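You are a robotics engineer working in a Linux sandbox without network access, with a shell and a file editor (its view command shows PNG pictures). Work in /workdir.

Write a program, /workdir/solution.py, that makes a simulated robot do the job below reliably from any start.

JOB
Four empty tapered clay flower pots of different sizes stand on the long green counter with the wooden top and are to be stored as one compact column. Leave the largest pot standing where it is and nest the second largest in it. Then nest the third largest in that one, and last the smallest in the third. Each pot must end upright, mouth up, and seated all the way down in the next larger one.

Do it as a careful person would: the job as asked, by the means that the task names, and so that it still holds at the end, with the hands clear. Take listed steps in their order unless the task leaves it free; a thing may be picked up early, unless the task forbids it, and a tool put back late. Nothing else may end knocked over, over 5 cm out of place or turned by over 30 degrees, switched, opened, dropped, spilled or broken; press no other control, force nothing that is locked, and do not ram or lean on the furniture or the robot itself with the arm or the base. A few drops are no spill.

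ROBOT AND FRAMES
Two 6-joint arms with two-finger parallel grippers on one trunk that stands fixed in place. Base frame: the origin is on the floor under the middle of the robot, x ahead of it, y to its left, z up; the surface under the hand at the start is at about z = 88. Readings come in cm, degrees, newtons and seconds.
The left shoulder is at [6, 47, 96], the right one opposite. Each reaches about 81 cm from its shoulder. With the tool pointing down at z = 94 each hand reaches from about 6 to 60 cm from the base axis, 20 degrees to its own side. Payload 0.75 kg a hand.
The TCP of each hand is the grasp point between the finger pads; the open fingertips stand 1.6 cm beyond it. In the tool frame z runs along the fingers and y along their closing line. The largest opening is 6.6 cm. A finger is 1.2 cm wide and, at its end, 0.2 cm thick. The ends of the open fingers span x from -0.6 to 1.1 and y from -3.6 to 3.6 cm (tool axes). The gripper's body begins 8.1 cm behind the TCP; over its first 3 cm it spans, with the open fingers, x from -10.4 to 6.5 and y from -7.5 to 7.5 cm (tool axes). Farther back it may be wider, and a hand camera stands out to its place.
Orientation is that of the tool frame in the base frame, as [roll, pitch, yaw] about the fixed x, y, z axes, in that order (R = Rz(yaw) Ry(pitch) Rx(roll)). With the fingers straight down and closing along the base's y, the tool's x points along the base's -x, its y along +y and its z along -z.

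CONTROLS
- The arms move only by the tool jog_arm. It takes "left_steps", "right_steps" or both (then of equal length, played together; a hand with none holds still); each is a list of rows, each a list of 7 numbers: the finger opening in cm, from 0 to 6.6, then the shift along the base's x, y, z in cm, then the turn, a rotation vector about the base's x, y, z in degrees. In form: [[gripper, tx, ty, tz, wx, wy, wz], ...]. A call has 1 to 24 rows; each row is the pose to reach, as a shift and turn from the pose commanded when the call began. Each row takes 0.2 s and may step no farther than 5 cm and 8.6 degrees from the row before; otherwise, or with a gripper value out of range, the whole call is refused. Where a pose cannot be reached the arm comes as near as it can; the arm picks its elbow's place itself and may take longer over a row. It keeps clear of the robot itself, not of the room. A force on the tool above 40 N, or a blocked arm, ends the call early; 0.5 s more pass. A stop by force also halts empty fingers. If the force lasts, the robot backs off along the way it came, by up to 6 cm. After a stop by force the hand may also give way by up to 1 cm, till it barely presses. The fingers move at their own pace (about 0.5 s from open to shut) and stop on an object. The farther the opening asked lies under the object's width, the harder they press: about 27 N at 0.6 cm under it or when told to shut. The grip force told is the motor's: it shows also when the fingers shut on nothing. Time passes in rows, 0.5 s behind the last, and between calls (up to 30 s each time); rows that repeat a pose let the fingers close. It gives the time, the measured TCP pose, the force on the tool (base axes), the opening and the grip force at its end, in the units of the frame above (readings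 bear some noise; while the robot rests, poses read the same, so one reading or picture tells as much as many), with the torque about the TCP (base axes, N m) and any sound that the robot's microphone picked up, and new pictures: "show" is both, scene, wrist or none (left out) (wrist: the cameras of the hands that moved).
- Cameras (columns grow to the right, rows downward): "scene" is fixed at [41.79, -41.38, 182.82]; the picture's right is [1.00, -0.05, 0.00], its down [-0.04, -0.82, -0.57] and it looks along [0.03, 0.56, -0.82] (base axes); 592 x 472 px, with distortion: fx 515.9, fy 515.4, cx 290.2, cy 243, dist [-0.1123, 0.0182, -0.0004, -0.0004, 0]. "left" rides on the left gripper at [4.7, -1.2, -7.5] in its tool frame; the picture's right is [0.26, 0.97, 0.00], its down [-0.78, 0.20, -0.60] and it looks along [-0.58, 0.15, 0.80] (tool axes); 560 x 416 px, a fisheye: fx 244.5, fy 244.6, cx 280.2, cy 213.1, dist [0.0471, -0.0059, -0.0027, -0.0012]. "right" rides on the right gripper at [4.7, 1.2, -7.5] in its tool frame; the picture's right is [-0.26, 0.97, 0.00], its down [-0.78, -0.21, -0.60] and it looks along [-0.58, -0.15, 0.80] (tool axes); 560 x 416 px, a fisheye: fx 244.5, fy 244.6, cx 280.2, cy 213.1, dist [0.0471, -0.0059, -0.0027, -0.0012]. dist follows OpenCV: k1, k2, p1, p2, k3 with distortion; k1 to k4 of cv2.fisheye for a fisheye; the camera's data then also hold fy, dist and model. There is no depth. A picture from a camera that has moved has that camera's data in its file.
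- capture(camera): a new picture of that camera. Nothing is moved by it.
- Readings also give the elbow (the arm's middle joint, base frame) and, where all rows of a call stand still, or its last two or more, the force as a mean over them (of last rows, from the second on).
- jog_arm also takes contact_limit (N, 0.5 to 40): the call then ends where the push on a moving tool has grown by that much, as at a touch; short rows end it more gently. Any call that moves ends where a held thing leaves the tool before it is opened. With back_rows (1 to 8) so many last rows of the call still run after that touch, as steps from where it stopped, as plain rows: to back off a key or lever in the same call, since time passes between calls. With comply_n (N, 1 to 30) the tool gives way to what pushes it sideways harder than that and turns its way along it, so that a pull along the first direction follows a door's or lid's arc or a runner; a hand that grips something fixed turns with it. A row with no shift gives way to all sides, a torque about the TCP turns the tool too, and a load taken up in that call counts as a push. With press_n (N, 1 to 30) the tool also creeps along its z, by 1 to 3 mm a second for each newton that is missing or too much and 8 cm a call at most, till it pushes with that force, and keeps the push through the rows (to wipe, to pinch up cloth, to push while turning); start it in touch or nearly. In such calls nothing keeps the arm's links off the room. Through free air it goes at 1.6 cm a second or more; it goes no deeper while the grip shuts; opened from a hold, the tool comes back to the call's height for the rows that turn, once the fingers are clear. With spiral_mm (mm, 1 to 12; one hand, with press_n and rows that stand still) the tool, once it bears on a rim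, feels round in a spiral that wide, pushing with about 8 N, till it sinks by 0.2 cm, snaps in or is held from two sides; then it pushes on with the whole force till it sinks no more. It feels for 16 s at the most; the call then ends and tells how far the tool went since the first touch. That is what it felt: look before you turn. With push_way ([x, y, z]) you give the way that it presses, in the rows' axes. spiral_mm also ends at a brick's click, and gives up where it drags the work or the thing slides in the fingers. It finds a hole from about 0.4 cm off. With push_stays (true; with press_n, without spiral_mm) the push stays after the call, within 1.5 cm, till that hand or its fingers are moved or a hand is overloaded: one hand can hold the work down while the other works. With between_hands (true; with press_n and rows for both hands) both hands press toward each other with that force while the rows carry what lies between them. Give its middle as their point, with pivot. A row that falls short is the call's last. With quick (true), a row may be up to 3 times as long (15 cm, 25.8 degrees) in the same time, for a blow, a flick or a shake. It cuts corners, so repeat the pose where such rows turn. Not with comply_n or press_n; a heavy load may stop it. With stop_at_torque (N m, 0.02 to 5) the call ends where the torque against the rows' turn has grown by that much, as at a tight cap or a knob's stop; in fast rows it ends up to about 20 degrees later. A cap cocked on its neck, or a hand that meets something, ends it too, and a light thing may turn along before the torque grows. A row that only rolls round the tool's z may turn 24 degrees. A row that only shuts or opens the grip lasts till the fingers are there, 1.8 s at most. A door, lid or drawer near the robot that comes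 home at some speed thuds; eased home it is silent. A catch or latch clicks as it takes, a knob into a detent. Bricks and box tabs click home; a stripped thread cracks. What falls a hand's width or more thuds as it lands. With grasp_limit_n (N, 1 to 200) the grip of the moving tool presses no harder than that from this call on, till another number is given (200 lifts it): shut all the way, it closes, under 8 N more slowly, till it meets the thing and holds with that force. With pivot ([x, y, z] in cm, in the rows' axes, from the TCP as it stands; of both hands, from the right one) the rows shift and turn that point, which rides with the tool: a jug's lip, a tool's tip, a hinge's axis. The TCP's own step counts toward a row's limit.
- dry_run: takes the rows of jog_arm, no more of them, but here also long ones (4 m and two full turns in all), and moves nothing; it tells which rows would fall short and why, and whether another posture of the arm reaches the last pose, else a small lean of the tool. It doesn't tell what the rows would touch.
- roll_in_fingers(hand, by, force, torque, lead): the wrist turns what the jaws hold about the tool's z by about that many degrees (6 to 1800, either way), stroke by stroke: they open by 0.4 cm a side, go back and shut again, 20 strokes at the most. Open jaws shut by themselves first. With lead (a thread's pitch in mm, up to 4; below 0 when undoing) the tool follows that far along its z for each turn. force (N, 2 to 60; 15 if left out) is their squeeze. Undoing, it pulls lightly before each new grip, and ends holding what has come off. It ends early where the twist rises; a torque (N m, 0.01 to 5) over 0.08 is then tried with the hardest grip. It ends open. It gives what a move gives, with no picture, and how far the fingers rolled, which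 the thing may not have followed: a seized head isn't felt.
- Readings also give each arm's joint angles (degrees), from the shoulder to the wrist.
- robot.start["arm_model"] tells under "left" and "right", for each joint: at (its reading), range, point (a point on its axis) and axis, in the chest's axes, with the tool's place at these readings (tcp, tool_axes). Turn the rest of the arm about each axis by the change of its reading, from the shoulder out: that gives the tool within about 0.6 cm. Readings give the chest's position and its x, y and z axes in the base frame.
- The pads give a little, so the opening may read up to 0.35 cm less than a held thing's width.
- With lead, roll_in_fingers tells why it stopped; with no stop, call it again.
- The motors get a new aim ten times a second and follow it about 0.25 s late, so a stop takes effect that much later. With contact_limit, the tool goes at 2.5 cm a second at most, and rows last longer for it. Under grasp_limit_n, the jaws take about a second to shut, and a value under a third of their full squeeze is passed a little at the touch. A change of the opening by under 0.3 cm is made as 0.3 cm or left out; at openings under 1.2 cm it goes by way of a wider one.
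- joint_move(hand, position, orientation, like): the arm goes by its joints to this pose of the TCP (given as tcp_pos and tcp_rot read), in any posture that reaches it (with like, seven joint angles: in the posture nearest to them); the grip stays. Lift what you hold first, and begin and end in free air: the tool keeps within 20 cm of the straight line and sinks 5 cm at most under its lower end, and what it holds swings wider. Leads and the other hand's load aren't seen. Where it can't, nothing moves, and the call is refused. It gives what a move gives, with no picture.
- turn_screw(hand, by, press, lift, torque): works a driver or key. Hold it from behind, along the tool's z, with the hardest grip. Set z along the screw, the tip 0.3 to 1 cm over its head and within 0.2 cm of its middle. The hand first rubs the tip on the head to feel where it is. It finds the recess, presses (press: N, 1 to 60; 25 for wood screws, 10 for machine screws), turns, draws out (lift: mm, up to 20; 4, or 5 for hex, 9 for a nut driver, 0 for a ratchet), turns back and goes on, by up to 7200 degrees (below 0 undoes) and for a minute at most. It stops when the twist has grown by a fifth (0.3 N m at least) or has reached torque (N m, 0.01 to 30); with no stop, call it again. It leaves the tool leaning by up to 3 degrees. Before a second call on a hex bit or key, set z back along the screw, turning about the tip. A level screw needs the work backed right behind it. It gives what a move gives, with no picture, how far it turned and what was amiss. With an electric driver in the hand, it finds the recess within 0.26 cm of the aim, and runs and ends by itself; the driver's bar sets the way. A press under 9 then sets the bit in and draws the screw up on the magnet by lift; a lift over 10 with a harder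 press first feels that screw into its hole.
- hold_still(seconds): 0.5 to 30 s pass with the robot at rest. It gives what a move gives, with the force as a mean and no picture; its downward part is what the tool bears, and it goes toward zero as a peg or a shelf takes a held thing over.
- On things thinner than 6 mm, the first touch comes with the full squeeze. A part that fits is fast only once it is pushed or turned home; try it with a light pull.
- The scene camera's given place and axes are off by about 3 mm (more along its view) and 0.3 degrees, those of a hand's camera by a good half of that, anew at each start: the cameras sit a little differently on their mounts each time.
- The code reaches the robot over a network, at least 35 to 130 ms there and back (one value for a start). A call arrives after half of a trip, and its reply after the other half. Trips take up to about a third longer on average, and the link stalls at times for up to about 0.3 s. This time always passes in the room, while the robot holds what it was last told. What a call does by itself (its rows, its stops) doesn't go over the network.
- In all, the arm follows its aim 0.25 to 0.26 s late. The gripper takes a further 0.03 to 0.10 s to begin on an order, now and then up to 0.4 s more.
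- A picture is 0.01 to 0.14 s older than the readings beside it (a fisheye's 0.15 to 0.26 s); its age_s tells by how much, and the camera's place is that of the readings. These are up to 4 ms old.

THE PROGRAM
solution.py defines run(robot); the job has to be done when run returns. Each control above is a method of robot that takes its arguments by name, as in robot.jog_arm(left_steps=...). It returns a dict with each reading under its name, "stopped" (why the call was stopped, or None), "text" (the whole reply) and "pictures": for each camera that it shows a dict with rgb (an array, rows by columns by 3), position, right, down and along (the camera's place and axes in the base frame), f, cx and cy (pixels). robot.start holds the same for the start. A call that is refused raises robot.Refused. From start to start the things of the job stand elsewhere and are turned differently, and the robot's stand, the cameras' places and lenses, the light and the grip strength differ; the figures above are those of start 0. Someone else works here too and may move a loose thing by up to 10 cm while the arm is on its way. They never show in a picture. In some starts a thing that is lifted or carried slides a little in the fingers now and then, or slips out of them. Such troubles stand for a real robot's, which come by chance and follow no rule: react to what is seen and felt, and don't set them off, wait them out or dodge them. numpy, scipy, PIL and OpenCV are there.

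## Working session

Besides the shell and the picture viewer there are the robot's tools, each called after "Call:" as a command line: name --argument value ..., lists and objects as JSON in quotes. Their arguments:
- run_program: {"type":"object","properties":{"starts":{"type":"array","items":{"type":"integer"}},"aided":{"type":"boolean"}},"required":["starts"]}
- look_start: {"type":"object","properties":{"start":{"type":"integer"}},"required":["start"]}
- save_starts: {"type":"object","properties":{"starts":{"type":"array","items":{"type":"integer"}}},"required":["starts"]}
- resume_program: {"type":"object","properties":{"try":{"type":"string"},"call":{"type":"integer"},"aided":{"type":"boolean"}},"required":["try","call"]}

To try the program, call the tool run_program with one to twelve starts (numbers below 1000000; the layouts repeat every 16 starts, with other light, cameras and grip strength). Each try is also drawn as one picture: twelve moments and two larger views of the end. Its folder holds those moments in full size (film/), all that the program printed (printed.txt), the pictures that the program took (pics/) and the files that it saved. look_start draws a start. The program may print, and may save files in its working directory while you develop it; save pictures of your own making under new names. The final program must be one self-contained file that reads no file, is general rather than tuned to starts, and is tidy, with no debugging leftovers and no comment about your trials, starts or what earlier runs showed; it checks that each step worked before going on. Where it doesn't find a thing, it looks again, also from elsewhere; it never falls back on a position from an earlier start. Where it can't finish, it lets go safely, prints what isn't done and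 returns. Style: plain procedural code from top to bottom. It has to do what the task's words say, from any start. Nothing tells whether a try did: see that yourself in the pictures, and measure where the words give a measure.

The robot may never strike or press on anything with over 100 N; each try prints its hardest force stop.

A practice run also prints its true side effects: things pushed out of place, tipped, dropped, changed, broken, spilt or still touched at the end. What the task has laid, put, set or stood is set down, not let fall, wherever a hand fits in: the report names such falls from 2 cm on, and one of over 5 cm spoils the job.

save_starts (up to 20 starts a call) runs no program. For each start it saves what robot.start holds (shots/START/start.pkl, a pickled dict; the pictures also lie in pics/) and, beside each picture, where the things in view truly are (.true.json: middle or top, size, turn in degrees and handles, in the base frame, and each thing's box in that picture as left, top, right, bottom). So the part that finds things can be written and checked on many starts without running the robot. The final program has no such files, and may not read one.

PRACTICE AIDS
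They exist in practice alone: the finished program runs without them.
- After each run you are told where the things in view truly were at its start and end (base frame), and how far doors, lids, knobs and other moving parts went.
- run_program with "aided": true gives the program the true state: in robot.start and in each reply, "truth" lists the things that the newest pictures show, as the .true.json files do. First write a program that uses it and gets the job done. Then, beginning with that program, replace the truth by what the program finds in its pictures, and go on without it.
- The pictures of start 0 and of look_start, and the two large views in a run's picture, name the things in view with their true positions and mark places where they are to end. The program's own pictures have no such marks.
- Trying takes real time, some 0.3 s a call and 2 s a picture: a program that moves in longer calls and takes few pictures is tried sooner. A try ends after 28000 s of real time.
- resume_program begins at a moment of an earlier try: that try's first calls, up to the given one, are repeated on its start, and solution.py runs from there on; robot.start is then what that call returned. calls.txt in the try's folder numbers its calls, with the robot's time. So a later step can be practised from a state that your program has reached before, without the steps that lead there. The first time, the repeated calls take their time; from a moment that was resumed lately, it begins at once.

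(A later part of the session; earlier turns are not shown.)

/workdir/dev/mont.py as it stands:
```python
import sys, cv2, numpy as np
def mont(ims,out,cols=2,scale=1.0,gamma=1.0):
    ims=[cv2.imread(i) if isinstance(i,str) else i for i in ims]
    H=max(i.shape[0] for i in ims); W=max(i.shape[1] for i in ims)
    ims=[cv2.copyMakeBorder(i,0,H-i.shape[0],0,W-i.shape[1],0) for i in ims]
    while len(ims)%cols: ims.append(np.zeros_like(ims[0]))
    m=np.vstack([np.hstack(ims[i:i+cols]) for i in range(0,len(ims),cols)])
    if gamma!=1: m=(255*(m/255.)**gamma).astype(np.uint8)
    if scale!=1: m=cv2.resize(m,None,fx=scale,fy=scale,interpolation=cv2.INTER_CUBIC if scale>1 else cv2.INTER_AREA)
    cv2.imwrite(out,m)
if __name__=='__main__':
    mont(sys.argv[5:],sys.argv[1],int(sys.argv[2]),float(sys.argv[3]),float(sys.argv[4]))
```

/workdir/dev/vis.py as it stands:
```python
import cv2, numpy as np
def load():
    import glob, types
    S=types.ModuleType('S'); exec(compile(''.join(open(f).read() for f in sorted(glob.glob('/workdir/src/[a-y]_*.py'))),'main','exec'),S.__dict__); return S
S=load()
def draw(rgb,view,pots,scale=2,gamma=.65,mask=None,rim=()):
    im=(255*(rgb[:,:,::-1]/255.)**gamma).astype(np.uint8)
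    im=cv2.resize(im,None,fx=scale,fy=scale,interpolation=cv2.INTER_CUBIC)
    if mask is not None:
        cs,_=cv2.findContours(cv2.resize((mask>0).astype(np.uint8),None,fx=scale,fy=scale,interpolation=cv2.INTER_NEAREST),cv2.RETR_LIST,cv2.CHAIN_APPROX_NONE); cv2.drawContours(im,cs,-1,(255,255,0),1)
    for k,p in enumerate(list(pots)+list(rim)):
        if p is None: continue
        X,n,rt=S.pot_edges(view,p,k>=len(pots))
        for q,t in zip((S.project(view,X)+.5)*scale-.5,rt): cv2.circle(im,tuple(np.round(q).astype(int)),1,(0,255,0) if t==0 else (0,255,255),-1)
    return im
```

Call:
run_program --starts '[80,81,82,83,84,85,86,87,88,89,90,91]' --aided false

```text
start 80: the program ran to its end; ended at 287 s after 175 calls; force stops 0; side effects: none; picture: runs/039_start80/film.png
truly, at the start (base frame, cm): clay pot middle [38.8, 6.1, 92.0], turned 137.0 degrees; clay pot middle [67.5, -15.3, 91.1], turned -100.0 degrees; clay pot top [38.8, 6.1, 88.5], turned 137.0 degrees; clay pot middle [43.6, -11.6, 90.7], turned -49.0 degrees; clay pot top [67.5, -15.3, 88.5], turned -100.0 degrees; clay pot middle [58.9, 3.8, 92.9], turned 113.0 degrees; coffee mill crank middle [70.5, -18.8, 109.5], turned to 0.0 degrees (shut 0.0, open 360.0)
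truly, at the end (base frame, cm): clay pot middle [58.3, 3.2, 92.9], turned 159.0 degrees; clay pot top [58.3, 3.2, 88.5], turned 114.0 degrees; clay pot middle [58.3, 3.2, 92.6], turned -66.0 degrees; clay pot top [58.3, 3.2, 89.4], turned 159.0 degrees; clay pot middle [58.3, 3.2, 93.9], turned -21.0 degrees; clay pot top [58.3, 3.2, 89.9], turned -66.0 degrees; slice of bread middle [37.4, -63.0, 88.7]; kettle lid middle [60.1, -53.5, 109.5], turned to -0.0 degrees (shut 0.0, open 82.0); kettle switch middle [50.3, -58.7, 91.8], turned to 0.0 degrees (shut 0.0, open 14.0); kettle middle [60.0, -56.3, 99.4], turned -90.0 degrees; kettle base middle [60.0, -53.2, 89.1], turned -90.0 degrees; slice of bread middle [37.4, -78.0, 88.7]
truly, parts that move: coffee mill crank turns from 0 (shut) to 360 (open) degrees: 0 at the start, 0 to 0 on the way, 0 at the end; kettle lid turns from 0 (shut) to 82 (open) degrees: -0 at the start, -0 to -0 on the way, -0 at the end; Bougies drawer slides from 0 (shut) to 409 (open) mm: 0 at the start, 0 to 0 on the way, 0 at the end; kettle switch turns from 0 (shut) to 14 (open) degrees: 0 at the start, 0 to 0 on the way, 0 at the end; Bouchons drawer slides from 0 (shut) to 409 (open) mm: 0 at the start, 0 to 0 on the way, 0 at the end; Moules drawer slides from 0 (shut) to 409 (open) mm: 0 at the start, 0 to 0 on the way, 0 at the end

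start 81: the program ran to its end; ended at 241 s after 151 calls; force stops 0; side effects: none; picture: runs/039_start81/film.png
truly, at the start (base frame, cm): clay pot middle [29.2, -0.5, 92.0], turned 57.0 degrees; clay pot middle [55.9, -26.6, 91.1], turned -19.0 degrees; clay pot top [29.2, -0.5, 88.5], turned 57.0 degrees; clay pot middle [36.6, -26.7, 90.7], turned 53.0 degrees; clay pot top [55.9, -26.6, 88.5], turned -19.0 degrees; batter jug middle [36.9, 39.8, 93.0], turned 30.0 degrees; waffle iron lid middle [47.8, 67.0, 98.0], turned to -0.0 degrees (shut 0.0, open 105.0); clay pot middle [50.3, -6.0, 92.9], turned 122.0 degrees; waffle iron middle [49.5, 67.0, 92.7], turned -90.0 degrees; coffee mill crank middle [65.5, -33.8, 109.5], turned to 0.0 degrees (shut 0.0, open 360.0); cream jug middle [62.6, 32.6, 94.0], turned 10.0 degrees
truly, at the end (base frame, cm): clay pot middle [49.6, -5.5, 92.9], turned 43.0 degrees; clay pot top [49.6, -5.5, 88.5], turned 133.0 degrees; clay pot middle [49.6, -5.5, 92.6], turned 43.0 degrees; clay pot top [49.6, -5.5, 89.4], turned 43.0 degrees; clay pot middle [49.6, -5.5, 94.0], turned 88.0 degrees; clay pot top [49.6, -5.5, 89.9], turned 43.0 degrees; batter jug middle [36.9, 39.8, 93.0], turned 30.0 degrees; waffle iron lid middle [47.8, 67.0, 98.0], turned to -0.0 degrees (shut 0.0, open 105.0); kettle lid middle [55.1, -68.5, 109.5], turned to -0.0 degrees (shut 0.0, open 82.0); waffle iron middle [49.5, 67.0, 92.7], turned -90.0 degrees; kettle switch middle [45.3, -73.7, 91.8], turned to 0.0 degrees (shut 0.0, open 14.0); kettle middle [55.0, -71.3, 99.4], turned -90.0 degrees; slice of bread middle [32.4, -78.0, 88.7]; kettle base middle [55.0, -68.2, 89.1], turned -90.0 degrees; cream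 jug middle [62.6, 32.6, 94.0], turned 10.0 degrees
truly, parts that move: waffle iron lid turns from 0 (shut) to 105 (open) degrees: -0 at the start, -0 to -0 on the way, -0 at the end; coffee mill crank turns from 0 (shut) to 360 (open) degrees: 0 at the start, 0 to 0 on the way, 0 at the end; kettle lid turns from 0 (shut) to 82 (open) degrees: -0 at the start, -0 to -0 on the way, -0 at the end; kettle switch turns from 0 (shut) to 14 (open) degrees: 0 at the start, 0 to 0 on the way, 0 at the end; Bougies drawer slides from 0 (shut) to 409 (open) mm: 0 at the start, 0 to 0 on the way, 0 at the end; Bouchons drawer slides from 0 (shut) to 409 (open) mm: 0 at the start, 0 to 0 on the way, 0 at the end; Moules drawer slides from 0 (shut) to 409 (open) mm: 0 at the start, 0 to 0 on the way, 0 at the end

start 82: the program ran to its end; ended at 228 s after 158 calls; force stops 0; side effects: none; picture: runs/039_start82/film.png
truly, at the start (base frame, cm): clay pot middle [34.2, 8.9, 92.0], turned 96.0 degrees; clay pot middle [65.6, -35.4, 91.1], turned -61.0 degrees; clay pot top [34.2, 8.9, 88.5], turned 96.0 degrees; clay pot middle [47.5, -32.4, 90.7], turned 107.0 degrees; clay pot top [65.6, -35.4, 88.5], turned -61.0 degrees; batter jug middle [41.9, 39.8, 93.0], turned 30.0 degrees; waffle iron lid middle [52.8, 67.0, 98.0], turned to -0.0 degrees (shut 0.0, open 105.0); clay pot middle [53.8, -7.7, 92.9], turned 18.0 degrees; coffee mill crank middle [70.5, -33.8, 109.5], turned to 0.0 degrees (shut 0.0, open 360.0); waffle iron middle [54.5, 67.0, 92.7], turned -90.0 degrees
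truly, at the end (base frame, cm): clay pot middle [54.6, -7.6, 92.9], turned 55.0 degrees; clay pot top [54.6, -7.6, 88.5], turned 10.0 degrees; clay pot middle [54.6, -7.6, 92.6], turned -35.0 degrees; clay pot top [54.6, -7.7, 89.4], turned 55.0 degrees; clay pot middle [54.6, -7.6, 94.0], turned 100.0 degrees; batter jug middle [41.9, 39.8, 93.0], turned 30.0 degrees; waffle iron lid middle [52.8, 67.0, 98.0], turned to -0.0 degrees (shut 0.0, open 105.0); kettle lid middle [60.1, -68.5, 109.5], turned to -0.0 degrees (shut 0.0, open 82.0); waffle iron middle [54.5, 67.0, 92.7], turned -90.0 degrees; slice of bread middle [37.4, -78.0, 88.7]; kettle switch middle [50.3, -73.7, 91.8], turned to 0.0 degrees (shut 0.0, open 14.0); kettle middle [60.0, -71.3, 99.4], turned -90.0 degrees; coffee mill crank middle [70.5, -33.8, 109.5], turned to 0.0 degrees (shut 0.0, open 360.0)
truly, parts that move: waffle iron lid turns from 0 (shut) to 105 (open) degrees: -0 at the start, -0 to -0 on the way, -0 at the end; coffee mill crank turns from 0 (shut) to 360 (open) degrees: 0 at the start, 0 to 0 on the way, 0 at the end; Bougies drawer slides from 0 (shut) to 409 (open) mm: 0 at the start, 0 to 0 on the way, 0 at the end; Moules drawer slides from 0 (shut) to 409 (open) mm: 0 at the start, 0 to 0 on the way, 0 at the end; Bouchons drawer slides from 0 (shut) to 409 (open) mm: 0 at the start, 0 to 0 on the way, 0 at the end; Serviettes drawer slides from 0 (shut) to 409 (open) mm: 0 at the start, 0 to 0 on the way, 0 at the end; kettle lid turns from 0 (shut) to 82 (open) degrees: -0 at the start, -0 to -0 on the way, -0 at the end; kettle switch turns from 0 (shut) to 14 (open) degrees: 0 at the start, 0 to 0 on the way, 0 at the end

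start 83: the program ran to its end; ended at 192 s after 116 calls; force stops 0; side effects: none; picture: runs/039_start83/film.png
truly, at the start (base frame, cm): clay pot middle [33.1, 22.0, 92.0], turned 67.0 degrees; clay pot middle [58.7, -25.7, 91.1], turned -40.0 degrees; clay pot top [33.1, 22.0, 88.5], turned 67.0 degrees; clay pot middle [32.8, -5.9, 90.7], turned -20.0 degrees; clay pot top [58.7, -25.7, 88.5], turned -40.0 degrees; clay pot middle [48.1, -1.5, 92.9], turned -179.0 degrees; coffee mill crank middle [65.5, -23.8, 109.5], turned to 0.0 degrees (shut 0.0, open 360.0)
truly, at the end (base frame, cm): clay pot middle [47.9, -0.7, 92.9], turned 50.0 degrees; clay pot top [47.9, -0.7, 88.5], turned -175.0 degrees; clay pot middle [47.9, -0.7, 92.6], turned -40.0 degrees; clay pot top [47.9, -0.7, 89.4], turned 50.0 degrees; clay pot middle [47.9, -0.7, 94.0], turned 5.0 degrees; clay pot top [47.9, -0.7, 89.9], turned -40.0 degrees; batter jug middle [36.9, 49.8, 93.0], turned 30.0 degrees; kettle lid middle [55.1, -58.5, 109.5], turned to -0.0 degrees (shut 0.0, open 82.0); kettle switch middle [45.3, -63.7, 91.8], turned to 0.0 degrees (shut 0.0, open 14.0); slice of bread middle [32.4, -68.0, 88.7]; kettle middle [55.0, -61.3, 99.4], turned -90.0 degrees; kettle base middle [55.0, -58.2, 89.1], turned -90.0 degrees; waffle iron lid middle [47.8, 77.0, 98.0], turned to -0.0 degrees (shut 0.0, open 105.0); cream jug middle [62.6, 42.6, 94.0], turned 10.0 degrees; slice of bread middle [32.4, -83.0, 88.7]; coffee mill crank middle [65.5, -23.8, 109.5], turned to 0.0 degrees (shut 0.0, open 360.0)
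truly, parts that move: coffee mill crank turns from 0 (shut) to 360 (open) degrees: 0 at the start, 0 to 0 on the way, 0 at the end; waffle iron lid turns from 0 (shut) to 105 (open) degrees: -0 at the start, -0 to -0 on the way, -0 at the end; Bougies drawer slides from 0 (shut) to 409 (open) mm: 0 at the start, 0 to 0 on the way, 0 at the end; kettle lid turns from 0 (shut) to 82 (open) degrees: -0 at the start, -0 to -0 on the way, -0 at the end; Moules drawer slides from 0 (shut) to 409 (open) mm: 0 at the start, 0 to 0 on the way, 0 at the end; Bouchons drawer slides from 0 (shut) to 409 (open) mm: 0 at the start, 0 to 0 on the way, 0 at the end; Serviettes drawer slides from 0 (shut) to 409 (open) mm: 0 at the start, 0 to 0 on the way, 0 at the end; kettle switch turns from 0 (shut) to 14 (open) degrees: 0 at the start, 0 to 0 on the way, 0 at the end

start 84: the program ran to its end; ended at 198 s after 126 calls; force stops 0; side effects: none; picture: runs/039_start84/film.png
truly, at the start (base frame, cm): clay pot middle [33.7, 1.9, 92.0], turned -3.0 degrees; clay pot middle [66.2, -16.6, 91.1], turned -90.0 degrees; clay pot top [33.7, 1.9, 88.5], turned -3.0 degrees; clay pot middle [40.4, -10.9, 90.7], turned 79.0 degrees; clay pot top [66.2, -16.6, 88.5], turned -90.0 degrees; clay pot middle [52.5, 0.2, 92.9], turned 113.0 degrees
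truly, at the end (base frame, cm): clay pot middle [52.6, 0.0, 92.9], turned -11.0 degrees; clay pot top [52.7, 0.0, 88.5], turned 124.0 degrees; clay pot middle [52.6, 0.0, 92.6], turned -56.0 degrees; clay pot top [52.6, 0.0, 89.4], turned -11.0 degrees; clay pot middle [52.7, 0.0, 94.0], turned 79.0 degrees; clay pot top [52.6, 0.0, 89.9], turned -56.0 degrees; batter jug middle [41.9, 44.8, 93.0], turned 30.0 degrees; kettle lid middle [60.1, -63.5, 109.5], turned to -0.0 degrees (shut 0.0, open 82.0); slice of bread middle [37.4, -73.0, 88.7]; kettle switch middle [50.3, -68.7, 91.8], turned to 0.0 degrees (shut 0.0, open 14.0); waffle iron lid middle [52.8, 72.0, 98.0], turned to -0.0 degrees (shut 0.0, open 105.0); kettle middle [60.0, -66.3, 99.4], turned -90.0 degrees; waffle iron switch middle [43.3, 78.0, 91.2], turned to 0.0 degrees (shut 0.0, open 48.0); kettle base middle [60.0, -63.2, 89.1], turned -90.0 degrees; waffle iron middle [54.5, 72.0, 92.7], turned -90.0 degrees
truly, parts that move: waffle iron lid turns from 0 (shut) to 105 (open) degrees: -0 at the start, -0 to -0 on the way, -0 at the end; waffle iron switch turns from 0 (shut) to 48 (open) degrees: 0 at the start, 0 to 0 on the way, 0 at the end; coffee mill crank turns from 0 (shut) to 360 (open) degrees: 0 at the start, 0 to 0 on the way, 0 at the end; kettle lid turns from 0 (shut) to 82 (open) degrees: -0 at the start, -0 to -0 on the way, -0 at the end; Bougies drawer slides from 0 (shut) to 409 (open) mm: 0 at the start, 0 to 0 on the way, 0 at the end; Moules drawer slides from 0 (shut) to 409 (open) mm: 0 at the start, 0 to 0 on the way, 0 at the end; Bouchons drawer slides from 0 (shut) to 409 (open) mm: 0 at the start, 0 to 0 on the way, 0 at the end; kettle switch turns from 0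 (shut) to 14 (open) degrees: 0 at the start, 0 to 0 on the way, 0 at the end

start 85: the program ran to its end; ended at 271 s after 180 calls; force stops 0; side effects: none; picture: runs/039_start85/film.png
truly, at the start (base frame, cm): clay pot middle [36.6, 15.0, 92.0], turned 40.0 degrees; clay pot top [54.9, 0.4, 88.5], turned -89.0 degrees; clay pot middle [57.0, -12.5, 91.1], turned 159.0 degrees; clay pot top [36.6, 15.0, 88.5], turned 40.0 degrees; clay pot middle [38.8, -5.9, 90.7], turned 25.0 degrees; clay pot top [57.0, -12.5, 88.5], turned 159.0 degrees; clay pot middle [54.9, 0.4, 92.9], turned -89.0 degrees; coffee mill crank middle [70.5, -18.8, 109.5], turned to 0.0 degrees (shut 0.0, open 360.0)
truly, at the end (base frame, cm): clay pot middle [54.5, 0.6, 92.9], turned 52.0 degrees; clay pot top [54.5, 0.6, 88.5], turned -83.0 degrees; clay pot middle [54.5, 0.5, 92.6], turned 142.0 degrees; clay pot top [54.5, 0.5, 89.4], turned 52.0 degrees; clay pot middle [54.5, 0.5, 94.0], turned 7.0 degrees; clay pot top [54.5, 0.5, 89.9], turned 142.0 degrees; batter jug middle [41.9, 54.8, 93.0], turned 30.0 degrees; slice of bread middle [37.4, -63.0, 88.7]; kettle lid middle [60.1, -53.5, 109.5], turned to -0.0 degrees (shut 0.0, open 82.0); kettle switch middle [50.3, -58.7, 91.8], turned to 0.0 degrees (shut 0.0, open 14.0); kettle middle [60.0, -56.3, 99.4], turned -90.0 degrees; slice of bread middle [37.4, -78.0, 88.7]; kettle base middle [60.0, -53.2, 89.1], turned -90.0 degrees
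truly, parts that move: coffee mill crank turns from 0 (shut) to 360 (open) degrees: 0 at the start, 0 to 0 on the way, 0 at the end; kettle lid turns from 0 (shut) to 82 (open) degrees: -0 at the start, -0 to -0 on the way, -0 at the end; Bougies drawer slides from 0 (shut) to 409 (open) mm: 0 at the start, 0 to 0 on the way, 0 at the end; Moules drawer slides from 0 (shut) to 409 (open) mm: 0 at the start, 0 to 0 on the way, 0 at the end; Bouchons drawer slides from 0 (shut) to 409 (open) mm: 0 at the start, 0 to 0 on the way, 0 at the end; Serviettes drawer slides from 0 (shut) to 409 (open) mm: 0 at the start, 0 to 0 on the way, 0 at the end; kettle switch turns from 0 (shut) to 14 (open) degrees: 0 at the start, 0 to 0 on the way, 0 at the end

start 86: the program ran to its end; ended at 216 s after 147 calls; force stops 0; side effects: none; picture: runs/039_start86/film.png
truly, at the start (base frame, cm): clay pot middle [33.6, 0.7, 92.0], turned 96.0 degrees; clay pot middle [64.3, -35.3, 91.1], turned -152.0 degrees; clay pot top [33.6, 0.7, 88.5], turned 96.0 degrees; clay pot middle [49.3, -19.8, 90.7], turned 27.0 degrees; clay pot top [64.3, -35.3, 88.5], turned -152.0 degrees; batter jug middle [41.9, 44.8, 93.0], turned 30.0 degrees; waffle iron lid middle [52.8, 72.0, 98.0], turned to -0.0 degrees (shut 0.0, open 105.0); coffee mill crank middle [70.5, -28.8, 109.5], turned to 0.0 degrees (shut 0.0, open 360.0); waffle iron middle [54.5, 72.0, 92.7], turned -90.0 degrees; clay pot middle [59.2, -5.1, 92.9], turned 173.0 degrees
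truly, at the end (base frame, cm): clay pot middle [59.5, -4.9, 92.9], turned 89.0 degrees; clay pot top [59.5, -4.9, 88.5], turned 179.0 degrees; clay pot middle [59.6, -4.9, 92.6], turned -136.0 degrees; clay pot middle [59.5, -4.9, 94.0], turned 44.0 degrees; batter jug middle [41.9, 44.8, 93.0], turned 30.0 degrees; kettle lid middle [60.1, -63.5, 109.5], turned to -0.0 degrees (shut 0.0, open 82.0); slice of bread middle [37.4, -73.0, 88.7]; kettle switch middle [50.3, -68.7, 91.8], turned to 0.0 degrees (shut 0.0, open 14.0); waffle iron lid middle [52.8, 72.0, 98.0], turned to -0.0 degrees (shut 0.0, open 105.0); kettle middle [60.0, -66.3, 99.4], turned -90.0 degrees; waffle iron middle [54.5, 72.0, 92.7], turned -90.0 degrees; kettle base middle [60.0, -63.2, 89.1], turned -90.0 degrees
truly, parts that move: waffle iron lid turns from 0 (shut) to 105 (open) degrees: -0 at the start, -0 to -0 on the way, -0 at the end; coffee mill crank turns from 0 (shut) to 360 (open) degrees: 0 at the start, 0 to 0 on the way, 0 at the end; Bougies drawer slides from 0 (shut) to 409 (open) mm: 0 at the start, 0 to 0 on the way, 0 at the end; kettle lid turns from 0 (shut) to 82 (open) degrees: -0 at the start, -0 to -0 on the way, -0 at the end; Moules drawer slides from 0 (shut) to 409 (open) mm: 0 at the start, 0 to 0 on the way, 0 at the end; Bouchons drawer slides from 0 (shut) to 409 (open) mm: 0 at the start, 0 to 0 on the way, 0 at the end; kettle switch turns from 0 (shut) to 14 (open) degrees: 0 at the start, 0 to 0 on the way, 0 at the end

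start 87: the program ran to its end; ended at 213 s after 134 calls; force stops 0; side effects: none; picture: runs/039_start87/film.png
truly, at the start (base frame, cm): clay pot middle [37.6, -3.9, 92.0], turned -115.0 degrees; clay pot middle [63.9, -33.9, 91.1], turned -96.0 degrees; clay pot top [37.6, -3.9, 88.5], turned -115.0 degrees; clay pot middle [36.1, -21.4, 90.7], turned -45.0 degrees; clay pot top [63.9, -33.9, 88.5], turned -96.0 degrees; batter jug middle [41.9, 39.8, 93.0], turned 30.0 degrees; clay pot middle [50.7, -10.3, 92.9], turned 92.0 degrees; waffle iron lid middle [52.8, 67.0, 98.0], turned to -0.0 degrees (shut 0.0, open 105.0); waffle iron middle [54.5, 67.0, 92.7], turned -90.0 degrees; coffee mill crank middle [70.5, -33.8, 109.5], turned to 0.0 degrees (shut 0.0, open 360.0)
truly, at the end (base frame, cm): clay pot middle [50.8, -10.8, 92.9], turned -87.0 degrees; clay pot top [50.8, -10.8, 88.5], turned 93.0 degrees; clay pot middle [50.8, -10.8, 92.6], turned -87.0 degrees; clay pot top [50.8, -10.8, 89.4], turned -87.0 degrees; clay pot middle [50.8, -10.8, 94.0], turned -87.0 degrees; clay pot top [50.8, -10.8, 89.9], turned -87.0 degrees; batter jug middle [41.9, 39.8, 93.0], turned 30.0 degrees; waffle iron lid middle [52.8, 67.0, 98.0], turned to -0.0 degrees (shut 0.0, open 105.0); kettle lid middle [60.1, -68.5, 109.5], turned to -0.0 degrees (shut 0.0, open 82.0); waffle iron middle [54.5, 67.0, 92.7], turned -90.0 degrees; slice of bread middle [37.4, -78.0, 88.7]; kettle switch middle [50.3, -73.7, 91.8], turned to 0.0 degrees (shut 0.0, open 14.0); kettle middle [60.0, -71.3, 99.4], turned -90.0 degrees; coffee mill crank middle [70.5, -33.8, 109.5], turned to 0.0 degrees (shut 0.0, open 360.0)
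truly, parts that move: waffle iron lid turns from 0 (shut) to 105 (open) degrees: -0 at the start, -0 to -0 on the way, -0 at the end; coffee mill crank turns from 0 (shut) to 360 (open) degrees: 0 at the start, 0 to 0 on the way, 0 at the end; Bougies drawer slides from 0 (shut) to 409 (open) mm: 0 at the start, 0 to 0 on the way, 0 at the end; Moules drawer slides from 0 (shut) to 409 (open) mm: 0 at the start, 0 to 0 on the way, 0 at the end; Bouchons drawer slides from 0 (shut) to 409 (open) mm: 0 at the start, 0 to 0 on the way, 0 at the end; kettle lid turns from 0 (shut) to 82 (open) degrees: -0 at the start, -0 to -0 on the way, -0 at the end; kettle switch turns from 0 (shut) to 14 (open) degrees: 0 at the start, 0 to 0 on the way, 0 at the end; waffle iron switch turns from 0 (shut) to 48 (open) degrees: 0 at the start, 0 to 0 on the way, 0 at the end

start 88: the program ran to its end; ended at 272 s after 177 calls; force stops 0; side effects: none; picture: runs/039_start88/film.png
truly, at the start (base frame, cm): clay pot middle [32.8, 4.8, 92.0], turned -7.0 degrees; clay pot top [46.6, -5.0, 88.5], turned 82.0 degrees; clay pot middle [50.2, -28.8, 91.1], turned 179.0 degrees; clay pot top [32.8, 4.8, 88.5], turned -7.0 degrees; clay pot middle [36.1, -31.2, 90.7], turned -96.0 degrees; clay pot top [50.2, -28.8, 88.5], turned 179.0 degrees; batter jug middle [36.9, 39.8, 93.0], turned 30.0 degrees; waffle iron lid middle [47.8, 67.0, 98.0], turned to -0.0 degrees (shut 0.0, open 105.0); clay pot middle [46.6, -5.0, 92.9], turned 82.0 degrees; waffle iron middle [49.5, 67.0, 92.7], turned -90.0 degrees; coffee mill crank middle [65.5, -33.8, 109.5], turned to 0.0 degrees (shut 0.0, open 360.0); cream jug middle [62.6, 32.6, 94.0], turned 10.0 degrees
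truly, at the end (base frame, cm): clay pot middle [46.9, -5.4, 92.9], turned -56.0 degrees; clay pot top [46.9, -5.4, 88.5], turned 79.0 degrees; clay pot middle [46.9, -5.4, 92.6], turned 169.0 degrees; clay pot top [46.9, -5.4, 89.4], turned -56.0 degrees; clay pot middle [46.9, -5.4, 93.9], turned -101.0 degrees; clay pot top [46.9, -5.4, 89.9], turned 169.0 degrees; batter jug middle [36.9, 39.8, 93.0], turned 30.0 degrees; waffle iron lid middle [47.8, 67.0, 98.0], turned to -0.0 degrees (shut 0.0, open 105.0); kettle lid middle [55.1, -68.5, 109.5], turned to -0.0 degrees (shut 0.0, open 82.0); waffle iron middle [49.5, 67.0, 92.7], turned -90.0 degrees; kettle switch middle [45.3, -73.7, 91.8], turned to 0.0 degrees (shut 0.0, open 14.0); coffee mill crank middle [65.5, -33.8, 109.5], turned to 0.0 degrees (shut 0.0, open 360.0); kettle middle [55.0, -71.3, 99.4], turned -90.0 degrees; slice of bread middle [32.4, -78.0, 88.7]; kettle base middle [55.0, -68.2, 89.1], turned -90.0 degrees; cream jug middle [62.6, 32.6, 94.0], turned 10.0 degrees
truly, parts that move: waffle iron lid turns from 0 (shut) to 105 (open) degrees: -0 at the start, -0 to -0 on the way, -0 at the end; coffee mill crank turns from 0 (shut) to 360 (open) degrees: 0 at the start, 0 to 0 on the way, 0 at the end; Bougies drawer slides from 0 (shut) to 409 (open) mm: 0 at the start, 0 to 0 on the way, 0 at the end; kettle lid turns from 0 (shut) to 82 (open) degrees: -0 at the start, -0 to -0 on the way, -0 at the end; Bouchons drawer slides from 0 (shut) to 409 (open) mm: 0 at the start, 0 to 0 on the way, 0 at the end; waffle iron switch turns from 0 (shut) to 48 (open) degrees: 0 at the start, 0 to 0 on the way, 0 at the end; Moules drawer slides from 0 (shut) to 409 (open) mm: 0 at the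 start, 0 to 0 on the way, 0 at the end; kettle switch turns from 0 (shut) to 14 (open) degrees: 0 at the start, 0 to 0 on the way, 0 at the end

start 89: the program ran to its end; ended at 249 s after 149 calls; force stops 0; side effects: none; picture: runs/039_start89/film.png
truly, at the start (base frame, cm): clay pot middle [28.4, 22.9, 92.0], turned -5.0 degrees; clay pot middle [59.9, -18.3, 91.1], turned 87.0 degrees; clay pot top [28.4, 22.9, 88.5], turned -5.0 degrees; clay pot middle [36.5, -1.6, 90.7], turned 126.0 degrees; clay pot top [59.9, -18.3, 88.5], turned 87.0 degrees; kettle lid middle [55.1, -48.5, 109.5], turned to -0.0 degrees (shut 0.0, open 82.0); kettle switch middle [45.3, -53.7, 91.8], turned to 0.0 degrees (shut 0.0, open 14.0); slice of bread middle [32.4, -58.0, 88.7]; kettle middle [55.0, -51.3, 99.4], turned -90.0 degrees; clay pot middle [54.0, 6.4, 92.9], turned -35.0 degrees; kettle base middle [55.0, -48.2, 89.1], turned -90.0 degrees; slice of bread middle [32.4, -73.0, 88.7]
truly, at the end (base frame, cm): clay pot middle [54.0, 5.5, 92.9], turned -1.0 degrees; clay pot top [54.0, 5.5, 88.5], turned -46.0 degrees; clay pot middle [54.0, 5.5, 92.6], turned 89.0 degrees; clay pot top [54.0, 5.5, 89.4], turned -1.0 degrees; clay pot middle [54.0, 5.5, 94.0], turned 134.0 degrees; clay pot top [54.0, 5.5, 89.9], turned 89.0 degrees; kettle lid middle [55.1, -48.5, 109.5], turned to -0.0 degrees (shut 0.0, open 82.0); batter jug middle [36.9, 59.8, 93.0], turned 30.0 degrees; slice of bread middle [32.4, -58.0, 88.7]; kettle switch middle [45.3, -53.7, 91.8], turned to 0.0 degrees (shut 0.0, open 14.0); kettle middle [55.0, -51.3, 99.4], turned -90.0 degrees; slice of bread middle [32.4, -73.0, 88.7]; kettle base middle [55.0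, -48.2, 89.1], turned -90.0 degrees; cream jug middle [62.6, 52.6, 94.0], turned 10.0 degrees; Bouchons drawer middle [49.2, 45.0, 75.6], slid to 0.0 (shut 0.0, open 40.9)
truly, parts that move: kettle lid turns from 0 (shut) to 82 (open) degrees: -0 at the start, -0 to -0 on the way, -0 at the end; kettle switch turns from 0 (shut) to 14 (open) degrees: 0 at the start, 0 to 0 on the way, 0 at the end; Bouchons drawer slides from 0 (shut) to 409 (open) mm: 0 at the start, 0 to 0 on the way, 0 at the end; coffee mill crank turns from 0 (shut) to 360 (open) degrees: 0 at the start, 0 to 0 on the way, 0 at the end; Bougies drawer slides from 0 (shut) to 409 (open) mm: 0 at the start, 0 to 0 on the way, 0 at the end; Moules drawer slides from 0 (shut) to 409 (open) mm: 0 at the start, 0 to 0 on the way, 0 at the end; Serviettes drawer slides from 0 (shut) to 409 (open) mm: 0 at the start, 0 to 0 on the way, 0 at the end

start 90: the program ran to its end; ended at 325 s after 198 calls; force stops 0; side effects: none; picture: runs/039_start90/film.png
truly, at the start (base frame, cm): clay pot middle [42.0, 9.2, 92.0], turned -125.0 degrees; clay pot top [60.0, 5.7, 88.5], turned -175.0 degrees; clay pot middle [72.7, -15.3, 91.1], turned 154.0 degrees; clay pot top [42.0, 9.2, 88.5], turned -125.0 degrees; clay pot middle [55.8, -15.9, 90.7], turned 131.0 degrees; clay pot top [72.7, -15.3, 88.5], turned 154.0 degrees; clay pot middle [60.0, 5.7, 92.9], turned -175.0 degrees
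truly, at the end (base frame, cm): clay pot middle [60.0, 5.6, 92.9], turned -119.0 degrees; clay pot top [60.0, 5.6, 88.5], turned -164.0 degrees; clay pot middle [60.0, 5.6, 92.6], turned 151.0 degrees; clay pot top [60.0, 5.6, 89.4], turned -119.0 degrees; clay pot middle [60.0, 5.6, 93.8], turned 151.0 degrees; clay pot top [60.0, 5.6, 89.9], turned 151.0 degrees; slice of bread middle [42.4, -58.0, 88.7]; batter jug middle [46.9, 59.8, 93.0], turned 30.0 degrees; kettle switch middle [55.3, -53.7, 91.8], turned to 0.0 degrees (shut 0.0, open 14.0); kettle lid middle [65.1, -48.5, 109.5], turned to -0.0 degrees (shut 0.0, open 82.0); slice of bread middle [42.4, -73.0, 88.7]; kettle middle [65.0, -51.3, 99.4], turned -90.0 degrees; kettle base middle [65.0, -48.2, 89.1], turned -90.0 degrees
truly, parts that move: kettle lid turns from 0 (shut) to 82 (open) degrees: -0 at the start, -0 to -0 on the way, -0 at the end; coffee mill crank turns from 0 (shut) to 360 (open) degrees: 0 at the start, 0 to 0 on the way, 0 at the end; kettle switch turns from 0 (shut) to 14 (open) degrees: 0 at the start, 0 to 0 on the way, 0 at the end; Bougies drawer slides from 0 (shut) to 409 (open) mm: 0 at the start, 0 to 0 on the way, 0 at the end; Bouchons drawer slides from 0 (shut) to 409 (open) mm: 0 at the start, 0 to 0 on the way, 0 at the end; Moules drawer slides from 0 (shut) to 409 (open) mm: 0 at the start, 0 to 0 on the way, 0 at the end; Serviettes drawer slides from 0 (shut) to 409 (open) mm: 0 at the start, 0 to 0 on the way, 0 at the end

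start 91: the program ran to its end; ended at 293 s after 162 calls; force stops 0; side effects: clay pot tipped; picture: runs/039_start91/film.png
truly, at the start (base frame, cm): clay pot middle [34.3, 8.6, 92.0], turned 1.0 degrees; clay pot middle [55.6, -20.2, 91.1], turned 134.0 degrees; clay pot top [34.3, 8.6, 88.5], turned 1.0 degrees; clay pot middle [35.7, -8.3, 90.7], turned 39.0 degrees; clay pot top [55.6, -20.2, 88.5], turned 134.0 degrees; batter jug middle [41.9, 54.8, 93.0], turned 30.0 degrees; clay pot middle [52.9, 2.9, 92.9], turned 11.0 degrees; coffee mill crank middle [70.5, -18.8, 109.5], turned to 0.0 degrees (shut 0.0, open 360.0)
truly, at the end (base frame, cm): clay pot middle [52.2, 2.9, 92.9], turned -4.0 degrees; clay pot top [52.2, 2.9, 88.5], turned -4.0 degrees; clay pot middle [52.2, 2.9, 92.6], turned 131.0 degrees; clay pot top [52.2, 2.9, 89.4], turned -4.0 degrees; clay pot middle [51.8, 10.7, 90.4], turned -5.0 degrees; clay pot top [52.2, 2.8, 89.9], turned 131.0 degrees; batter jug middle [41.9, 54.8, 93.0], turned 30.0 degrees; slice of bread middle [37.4, -63.0, 88.7]; kettle lid middle [60.1, -53.5, 109.5], turned to -0.0 degrees (shut 0.0, open 82.0); kettle switch middle [50.3, -58.7, 91.8], turned to 0.0 degrees (shut 0.0, open 14.0); kettle middle [60.0, -56.3, 99.4], turned -90.0 degrees; kettle base middle [60.0, -53.2, 89.1], turned -90.0 degrees; slice of bread middle [37.4, -78.0, 88.7]
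truly, parts that move: coffee mill crank turns from 0 (shut) to 360 (open) degrees: 0 at the start, 0 to 0 on the way, 0 at the end; kettle lid turns from 0 (shut) to 82 (open) degrees: -0 at the start, -0 to -0 on the way, -0 at the end; kettle switch turns from 0 (shut) to 14 (open) degrees: 0 at the start, 0 to 0 on the way, 0 at the end; Bougies drawer slides from 0 (shut) to 409 (open) mm: 0 at the start, 0 to 0 on the way, 0 at the end; Bouchons drawer slides from 0 (shut) to 409 (open) mm: 0 at the start, 0 to 0 on the way, 0 at the end; Moules drawer slides from 0 (shut) to 409 (open) mm: 0 at the start, 0 to 0 on the way, 0 at the end; Serviettes drawer slides from 0 (shut) to 409 (open) mm: 0 at the start, 0 to 0 on the way, 0 at the end
Not done: the pot of 6 cm is not seated in the column.
```

View /workdir/runs/039_start91/film.png

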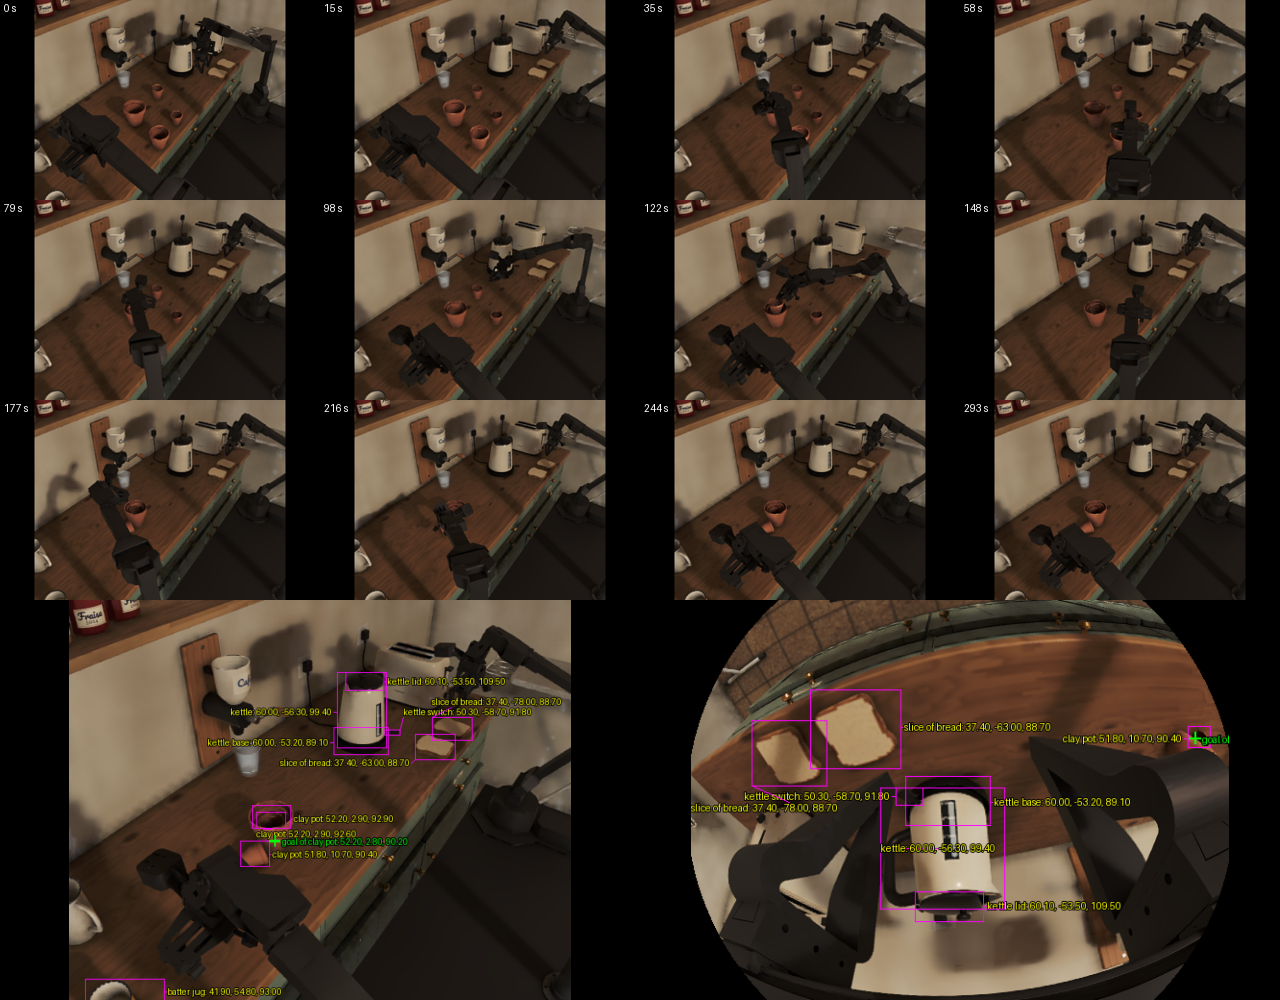

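```bash
cd /workdir && ls runs/039_start91 && ls runs/039_start91/pics | grep png | tail -30 | tr '\n' ' '; echo; tail -50 runs/039_start91/calls.txt | cut -c1-200; cat dev/lg.py; cat dev/x_debug.py; tail -40 solution.py
```

```text
calls.txt
film
film.png
pics
printed.txt
solution.py
080_right.png 082_right.png 084_scene.png 086_right.png 089_right.png 091_right.png 094_right.png 096_right.png 103_right.png 111_left.png 114_left.png 118_left.png 120_scene.png 123_left.png 127_left.png 129_left.png 135_left.png 137_left.png 139_left.png 140_scene.png 145_left.png 148_left.png 153_left.png 159_scene.png 166_right.png 168_scene.png 171_scene.png 174_right.png 181_left.png 187_left.png 
113 182.2 s capture
114 184.3 s jog_arm
115 184.4 s capture
116 184.6 s capture
117 190.6 s jog_arm
118 195.2 s jog_arm
119 196.9 s jog_arm
120 196.9 s capture
121 199.2 s jog_arm
122 200.8 s jog_arm
123 200.8 s capture
124 203.1 s jog_arm
125 204.6 s jog_arm
126 206.2 s jog_arm
127 206.2 s capture
128 207.9 s jog_arm
129 209.4 s jog_arm
130 211.0 s jog_arm
131 214.4 s jog_arm
132 216.1 s jog_arm
133 216.2 s capture
134 224.6 s jog_arm
135 225.9 s jog_arm
136 227.1 s jog_arm
137 232.0 s jog_arm
138 233.5 s jog_arm
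139 233.6 s capture
140 237.4 s jog_arm
141 237.4 s capture
142 242.4 s jog_arm
143 243.9 s jog_arm
144 244.0 s capture
145 245.6 s jog_arm
146 248.8 s jog_arm
147 248.9 s capture
148 252.3 s jog_arm
149 253.4 s jog_arm
150 257.1 s jog_arm
151 258.7 s jog_arm
152 260.4 s jog_arm
153 260.5 s capture
154 267.0 s jog_arm
155 272.5 s jog_arm
156 273.7 s jog_arm
157 275.2 s jog_arm
158 275.3 s capture
159 278.9 s jog_arm
160 289.3 s jog_arm
161 291.2 s jog_arm
162 292.8 s jog_arm
import pickle,cv2,numpy as np,sys
from vis import S,draw
from mont import mont
def load(run):
    L=pickle.load(open(f'/workdir/runs/{run}/log.pkl','rb')); return L
def view(L,i):
    e=L[i]; shot=dict(e[2]); shot['rgb']=cv2.imdecode(shot['rgb'],1); v=S.make_view(shot,*e[3]); v['rgb']=shot['rgb']; v['truth']=e[4]; v['args']=e[3]; v['where']=e[5]; return v
def fits(L,i): return [e for e in L if e[0]=='fit' and e[1]==i]
def mask(v,e): return np.unpackbits(e[5])[:v['open'].size].reshape(v['open'].shape).astype(np.float32)
def show(v,F,label,scale=1.2):
    im=draw(v['rgb'],v,[f for f,r in F if not r],scale,rim=[f for f,r in F if r],mask=v['open'] if v['args'] else None)
    if v['args']: im=im[:int(340*scale),int(50*scale):int(510*scale)]
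    im=im.copy(); cv2.putText(im,label,(5,18),0,.55,(255,255,255),2); return im
if __name__=='__main__':
    o=[]; sc=1.2; cols=3
    for a in sys.argv[1:]:
        if a.startswith('x'): sc=float(a[1:])
        elif a.startswith('c'): cols=int(a[1:])
        elif '_' in a: L=load(a); run=a
        else:
            v=view(L,int(a)); F=fits(L,int(a))
            o.append(show(v,[(e[7],e[6]) for e in F],f"{run[4:]} {a} "+' '.join(f"{e[7]['size']:.0f}:{e[7]['match']:.2f}" for e in F),sc))
    mont(o,'/workdir/tmp/a.png',cols)
import pickle as _pickle, sys as _sys, traceback as _tb, time as _time
_LOG=[]; _ST={}; _TXT=[]
def _p(*a): _TXT.append(' '.join(str(x) for x in a))
def _f(v,n=1): return '['+' '.join(f'{x:.{n}f}' for x in v)+']'
def _where():
    f=_sys._getframe(2); o=[]
    while f and len(o)<3:
        if not f.f_code.co_name.startswith('_') : o.append(f.f_code.co_name)
        f=f.f_back
    return '<'.join(o)
def _truth(T):
    o=''
    for t in sorted([t for t in T or [] if t['name']=='clay pot' and 'centre' in t],key=lambda t:-t['size'][0]): o+=f" {t['size'][0]:.0f}:{_f(t['centre'])}t{t.get('tilt')}y{t['yaw']:.0f}"
    return o
def _rel(D):
    P={round(t['size'][0]):t for t in _ST['robot'].truth or [] if t['name']=='clay pot' and 'centre' in t}
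    if 11 not in P or D not in P: return ''
    d=np.array(P[D]['centre'])-P[11]['centre']+(.45*D-4.95)*UP
    return f" true {_f(d)} col {_f(P[11]['centre'][:2])}y{P[11]['yaw']:.0f} t{P[D]['tilt']} dyaw {(P[D]['yaw']-P[11]['yaw']+22.5)%45-22.5:.0f}"
class _Robot:
    def __init__(s,r): s.r=r; s.start=r.start; s.Refused=r.Refused; s.n=0; s.truth=None
    def __getattr__(s,name):
        def call(**k):
            o=getattr(s.r,name)(**k); s.n+=1; s.truth=o.get('truth') or s.truth
            if name!='capture':
                h='left' if 'left_steps' in k else 'right'
                _LOG.append(('call',s.n,name,k,{a:b for a,b in o.items() if a not in('pictures','truth')}))
                if o['stopped'] or 'out of reach' in o['text']: _p(f'#{s.n} STOP',o['stopped'],'|',o['text'][o['text'].find('chest axes'):].split('\n',1)[-1][:160].replace('\n',' '),_where())
            return o
        return call
_mv=make_view
def make_view(shot,*a):
    v=_mv(shot,*a); v['id']=len(_LOG); r=_ST['robot']
    _LOG.append(('view',r.n,{k:x for k,x in shot.items()},a,r.truth,_where())); _p(f"#{r.n} view {v['id']} {_where()}",f'tcp {_f(a[0][0])} open {a[2]}' if a else '',_truth(r.truth)); return v
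_rf=refit
def refit(view,pot,doubt,lean,mask,rim_only=False):
    t=_time.time(); f=_rf(view,pot,doubt,lean,mask)
    _LOG.append(('fit',view['id'],pot,doubt,lean,np.packbits(mask>0),rim_only,f,_where()))
    _p(f"     fit {pot['size']:.0f} {_where()} at {_f(f['mouth'],2)} d {_f(f['mouth']-pot['mouth'],2)} ax {_f(np.degrees(f['axis'][:2]))} m {f['match']:.2f} n {f['support']:.0f} {_time.time()-t:.1f}s"); return f
def _wrap(name,show):
    g=globals()[name]
    def _w(*a,**k):
        o=g(*a,**k); m=show(o,*a,**k)
        if m: _p(f"#{_ST['robot'].n} {name}:",m)
        return o
    globals()[name]=_w
_wrap('plan_move',lambda m,s,D:'none' if m is None else f"{D} {m['hand']} t{angle(UP,-m['held']['axis']):.0f}{'-' if m['held']['axis'][0]>0 else ''} s{-np.sign(m['held']['mouth'][1]):.0f} o{m['opening']} c{m['cost']:.0f} h{_az(m['pick_heading'])}>{_az(m['put_heading'])} nest {m['nesting']} goal {_f(m['goal']['mouth'])}")
_wrap('find_mill',lambda o,v:f'{_f(o[0])} {o[1]:.2f}')
_wrap('find_front',lambda o,v:f'{o:.1f}')
_wrap('lookouts',lambda o,*a:' '.join(_f(p[0]) for p in o))
_wrap('find_glass',lambda o,v,m:f'{_f(o[0][:2])} {o[1]:.2f}')
_wrap('find_pots',lambda o,*a:' '.join(f"{D:.0f}{'' if is_upright(p) else 'L'+_az(p['axis'])}:{_f(middle_of(p)[:2])}{p['score']:.2f}" for D,p in o.items()) or 'none')
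_fr=finger_room
_wrap('finger_room',lambda o,s,p:f'{o:.2f}')
_wrap('look_into_column',lambda o,s,h,D:f'{D} '+('none' if o is None else f'{o:.2f}')+_rel(D))
_wrap('find_rim',lambda o,*a:_f(o,2))
_az=lambda w:f'{np.degrees(np.arctan2(w[1],w[0])):.0f}'
_wrap('plan_pinch',lambda m,s,*a:f"{m['hand']} c{m['cost']:.0f} t{angle(UP,-m['held']['axis']):.0f} h{_az(m['pick_heading'])}")
_dr=drive
def drive(s,h,path,step=2.5,free=True):
    p0=hand_pose(s,h)[0]; o=_dr(s,h,path,step,free); m=hand_pose(s,h)[0]-path[-1][0]
    _LOG.append(('drive',_ST['robot'].n,h,path[-1][0]-p0,m,s['play'][h],free,_where()))
    if not free: _p(f"#{_ST['robot'].n} touch: miss {_f(m)} F {_f(s['reading'][h+'_contact_force'],0)} {_where()}")
    return o
_wrap('adjust',lambda o,*a:'' if o else 'False')
_wrap('follow',lambda o,*a:'' if o else 'False')
_wrap('sight',lambda o,*a:'' if o else 'False')
_wrap('reach',lambda o,s,h,path,*a,**k:'' if o else f"failed miss {_f(hand_pose(s,h)[0]-path[-1][0])} {_where()}")
_wrap('travel',lambda o,*a:'' if o else 'failed')
_wrap('set_fingers',lambda o,s,h,w,f=200:f"{w} f{f} -> {s['reading'][h+'_opening']} lean {_f(turn_between(np.eye(3),s['lean'][h]))} az {_az(np.cross(hand_pose(s,h)[1][:,1],UP))}" if w<2 else '')
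for _n in ('pinch','pick','close_in','settle','nest'): _wrap(_n,lambda o,*a:str(o))
_nm=note_moves
def note_moves(s,D):
    b=dict(s['pots']); _nm(s,D)
    for k,p in s['pots'].items():
        if p is not b[k]: _p(f"#{_ST['robot'].n} MOVED {k}",_f(b[k]['mouth']),_f(p['mouth']),_truth(_ST['robot'].truth))
_run=run
def run(robot):
    _ST['robot']=_Robot(robot)
    try: _run(_ST['robot'])
    except Exception: print(_tb.format_exc()[-600:]); _p(_tb.format_exc())
    finally:
        T=robot.capture(camera='scene').get('truth'); _p('END',_truth(T))
        for e in _LOG:
            if e[0]=='view': e[2]['rgb']=cv2.imencode('.png',e[2]['rgb'])[1]
        _pickle.dump(_LOG,open('log.pkl','wb')); open('trace.txt','w').write('\n'.join(_TXT)+'\n')
        if not move["nesting"]:
            set_down(state, move["hand"], move["goal"], move["put_heading"])
            continue
        seated = settle(state, size, move["hand"]) if lower_into_column(state, move) else None
        if seated is not None:
            return seated
        if state["held"]:
            set_down(state, move["hand"], resting(size, state["origin"]["mouth"]), move["pick_heading"])
            del state["pots"][LARGEST]
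    return False


def run(robot):
    state = {
        "robot": robot,
        "reading": robot.start,
        "pots": {},                                       # the pots on the counter, by size
        "fixtures": np.zeros((0, 5)),                     # what else the hands keep clear of
        "front": None,                                    # the x of the counter's front edge
        "rims": {LARGEST: 0.0},                           # the rims in the column, as heights above the largest one
        "flat": None,                                     # a direction along a flat of the largest pot
        "held": None,                                     # the pot in the fingers, in the tool's frame
        "origin": None,                                   # where the pot that was pinched last stood
        "failed": [],                                     # the moves whose grip has failed
        "aim": {},                                        # where a hand was sent that something holds back
        "play": {hand: (-PLAY, PLAY) for hand in HANDS},
        "lean": {hand: np.eye(3) for hand in HANDS},
        "opening": {hand: WIDE for hand in HANDS},
    }
    search(state, SIZES)
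    state["front"] = find_front(scene_view(state))
    survey_fixtures(state)
    feel_flat(state)
    for index, size in enumerate(SIZES[1:], 1):
        if not nest(state, size):
            for rest in SIZES[index:]:
                print(f"Not done: the pot of {rest:.0f} cm is not seated in the column.")
            break
    for hand in HANDS:
        park(state, hand)
```

```bash
cd /workdir && python - <<'E'
import sys; sys.path.insert(0,'dev')
import cv2
from mont import mont
d='runs/039_start91/pics/'
o=[]
for n in '123_left 127_left 129_left 135_left 137_left 139_left 140_scene 145_left 148_left 153_left 159_scene 166_right 168_scene 171_scene 174_right 181_left 187_left'.split():
    im=cv2.imread(d+n+'.png'); im=cv2.resize(im,(400,300)); cv2.putText(im,n,(5,18),0,.55,(255,255,255),2); o.append(im)
import numpy as np
while len(o)%4: o.append(np.zeros_like(o[0]))
cv2.imwrite('tmp/a.png',np.vstack([np.hstack(o[i:i+4]) for i in range(0,len(o),4)]))
E
sed -n 90,113p runs/039_start91/calls.txt | tr '\n' ';'; ls runs/039_start91/pics | tail -70 | grep png | tr '\n' ' '
```

```text
90 149.4 s capture;91 152.0 s jog_arm;92 153.6 s jog_arm;93 153.6 s capture;94 155.7 s jog_arm;95 157.2 s jog_arm;96 157.3 s capture;97 158.7 s jog_arm;98 158.8 s capture;99 160.8 s jog_arm;100 162.5 s jog_arm;101 162.6 s capture;102 168.1 s jog_arm;103 169.3 s jog_arm;104 169.3 s capture;105 171.8 s jog_arm;106 171.9 s capture;107 173.2 s jog_arm;108 175.8 s jog_arm;109 177.2 s jog_arm;110 179.8 s jog_arm;111 179.9 s capture;112 182.1 s jog_arm;113 182.2 s capture;055_left.png 058_left.png 060_left.png 068_left.png 076_right.png 080_right.png 082_right.png 084_scene.png 086_right.png 089_right.png 091_right.png 094_right.png 096_right.png 103_right.png 111_left.png 114_left.png 118_left.png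 120_scene.png 123_left.png 127_left.png 129_left.png 135_left.png 137_left.png 139_left.png 140_scene.png 145_left.png 148_left.png 153_left.png 159_scene.png 166_right.png 168_scene.png 171_scene.png 174_right.png 181_left.png 187_left.png 
```

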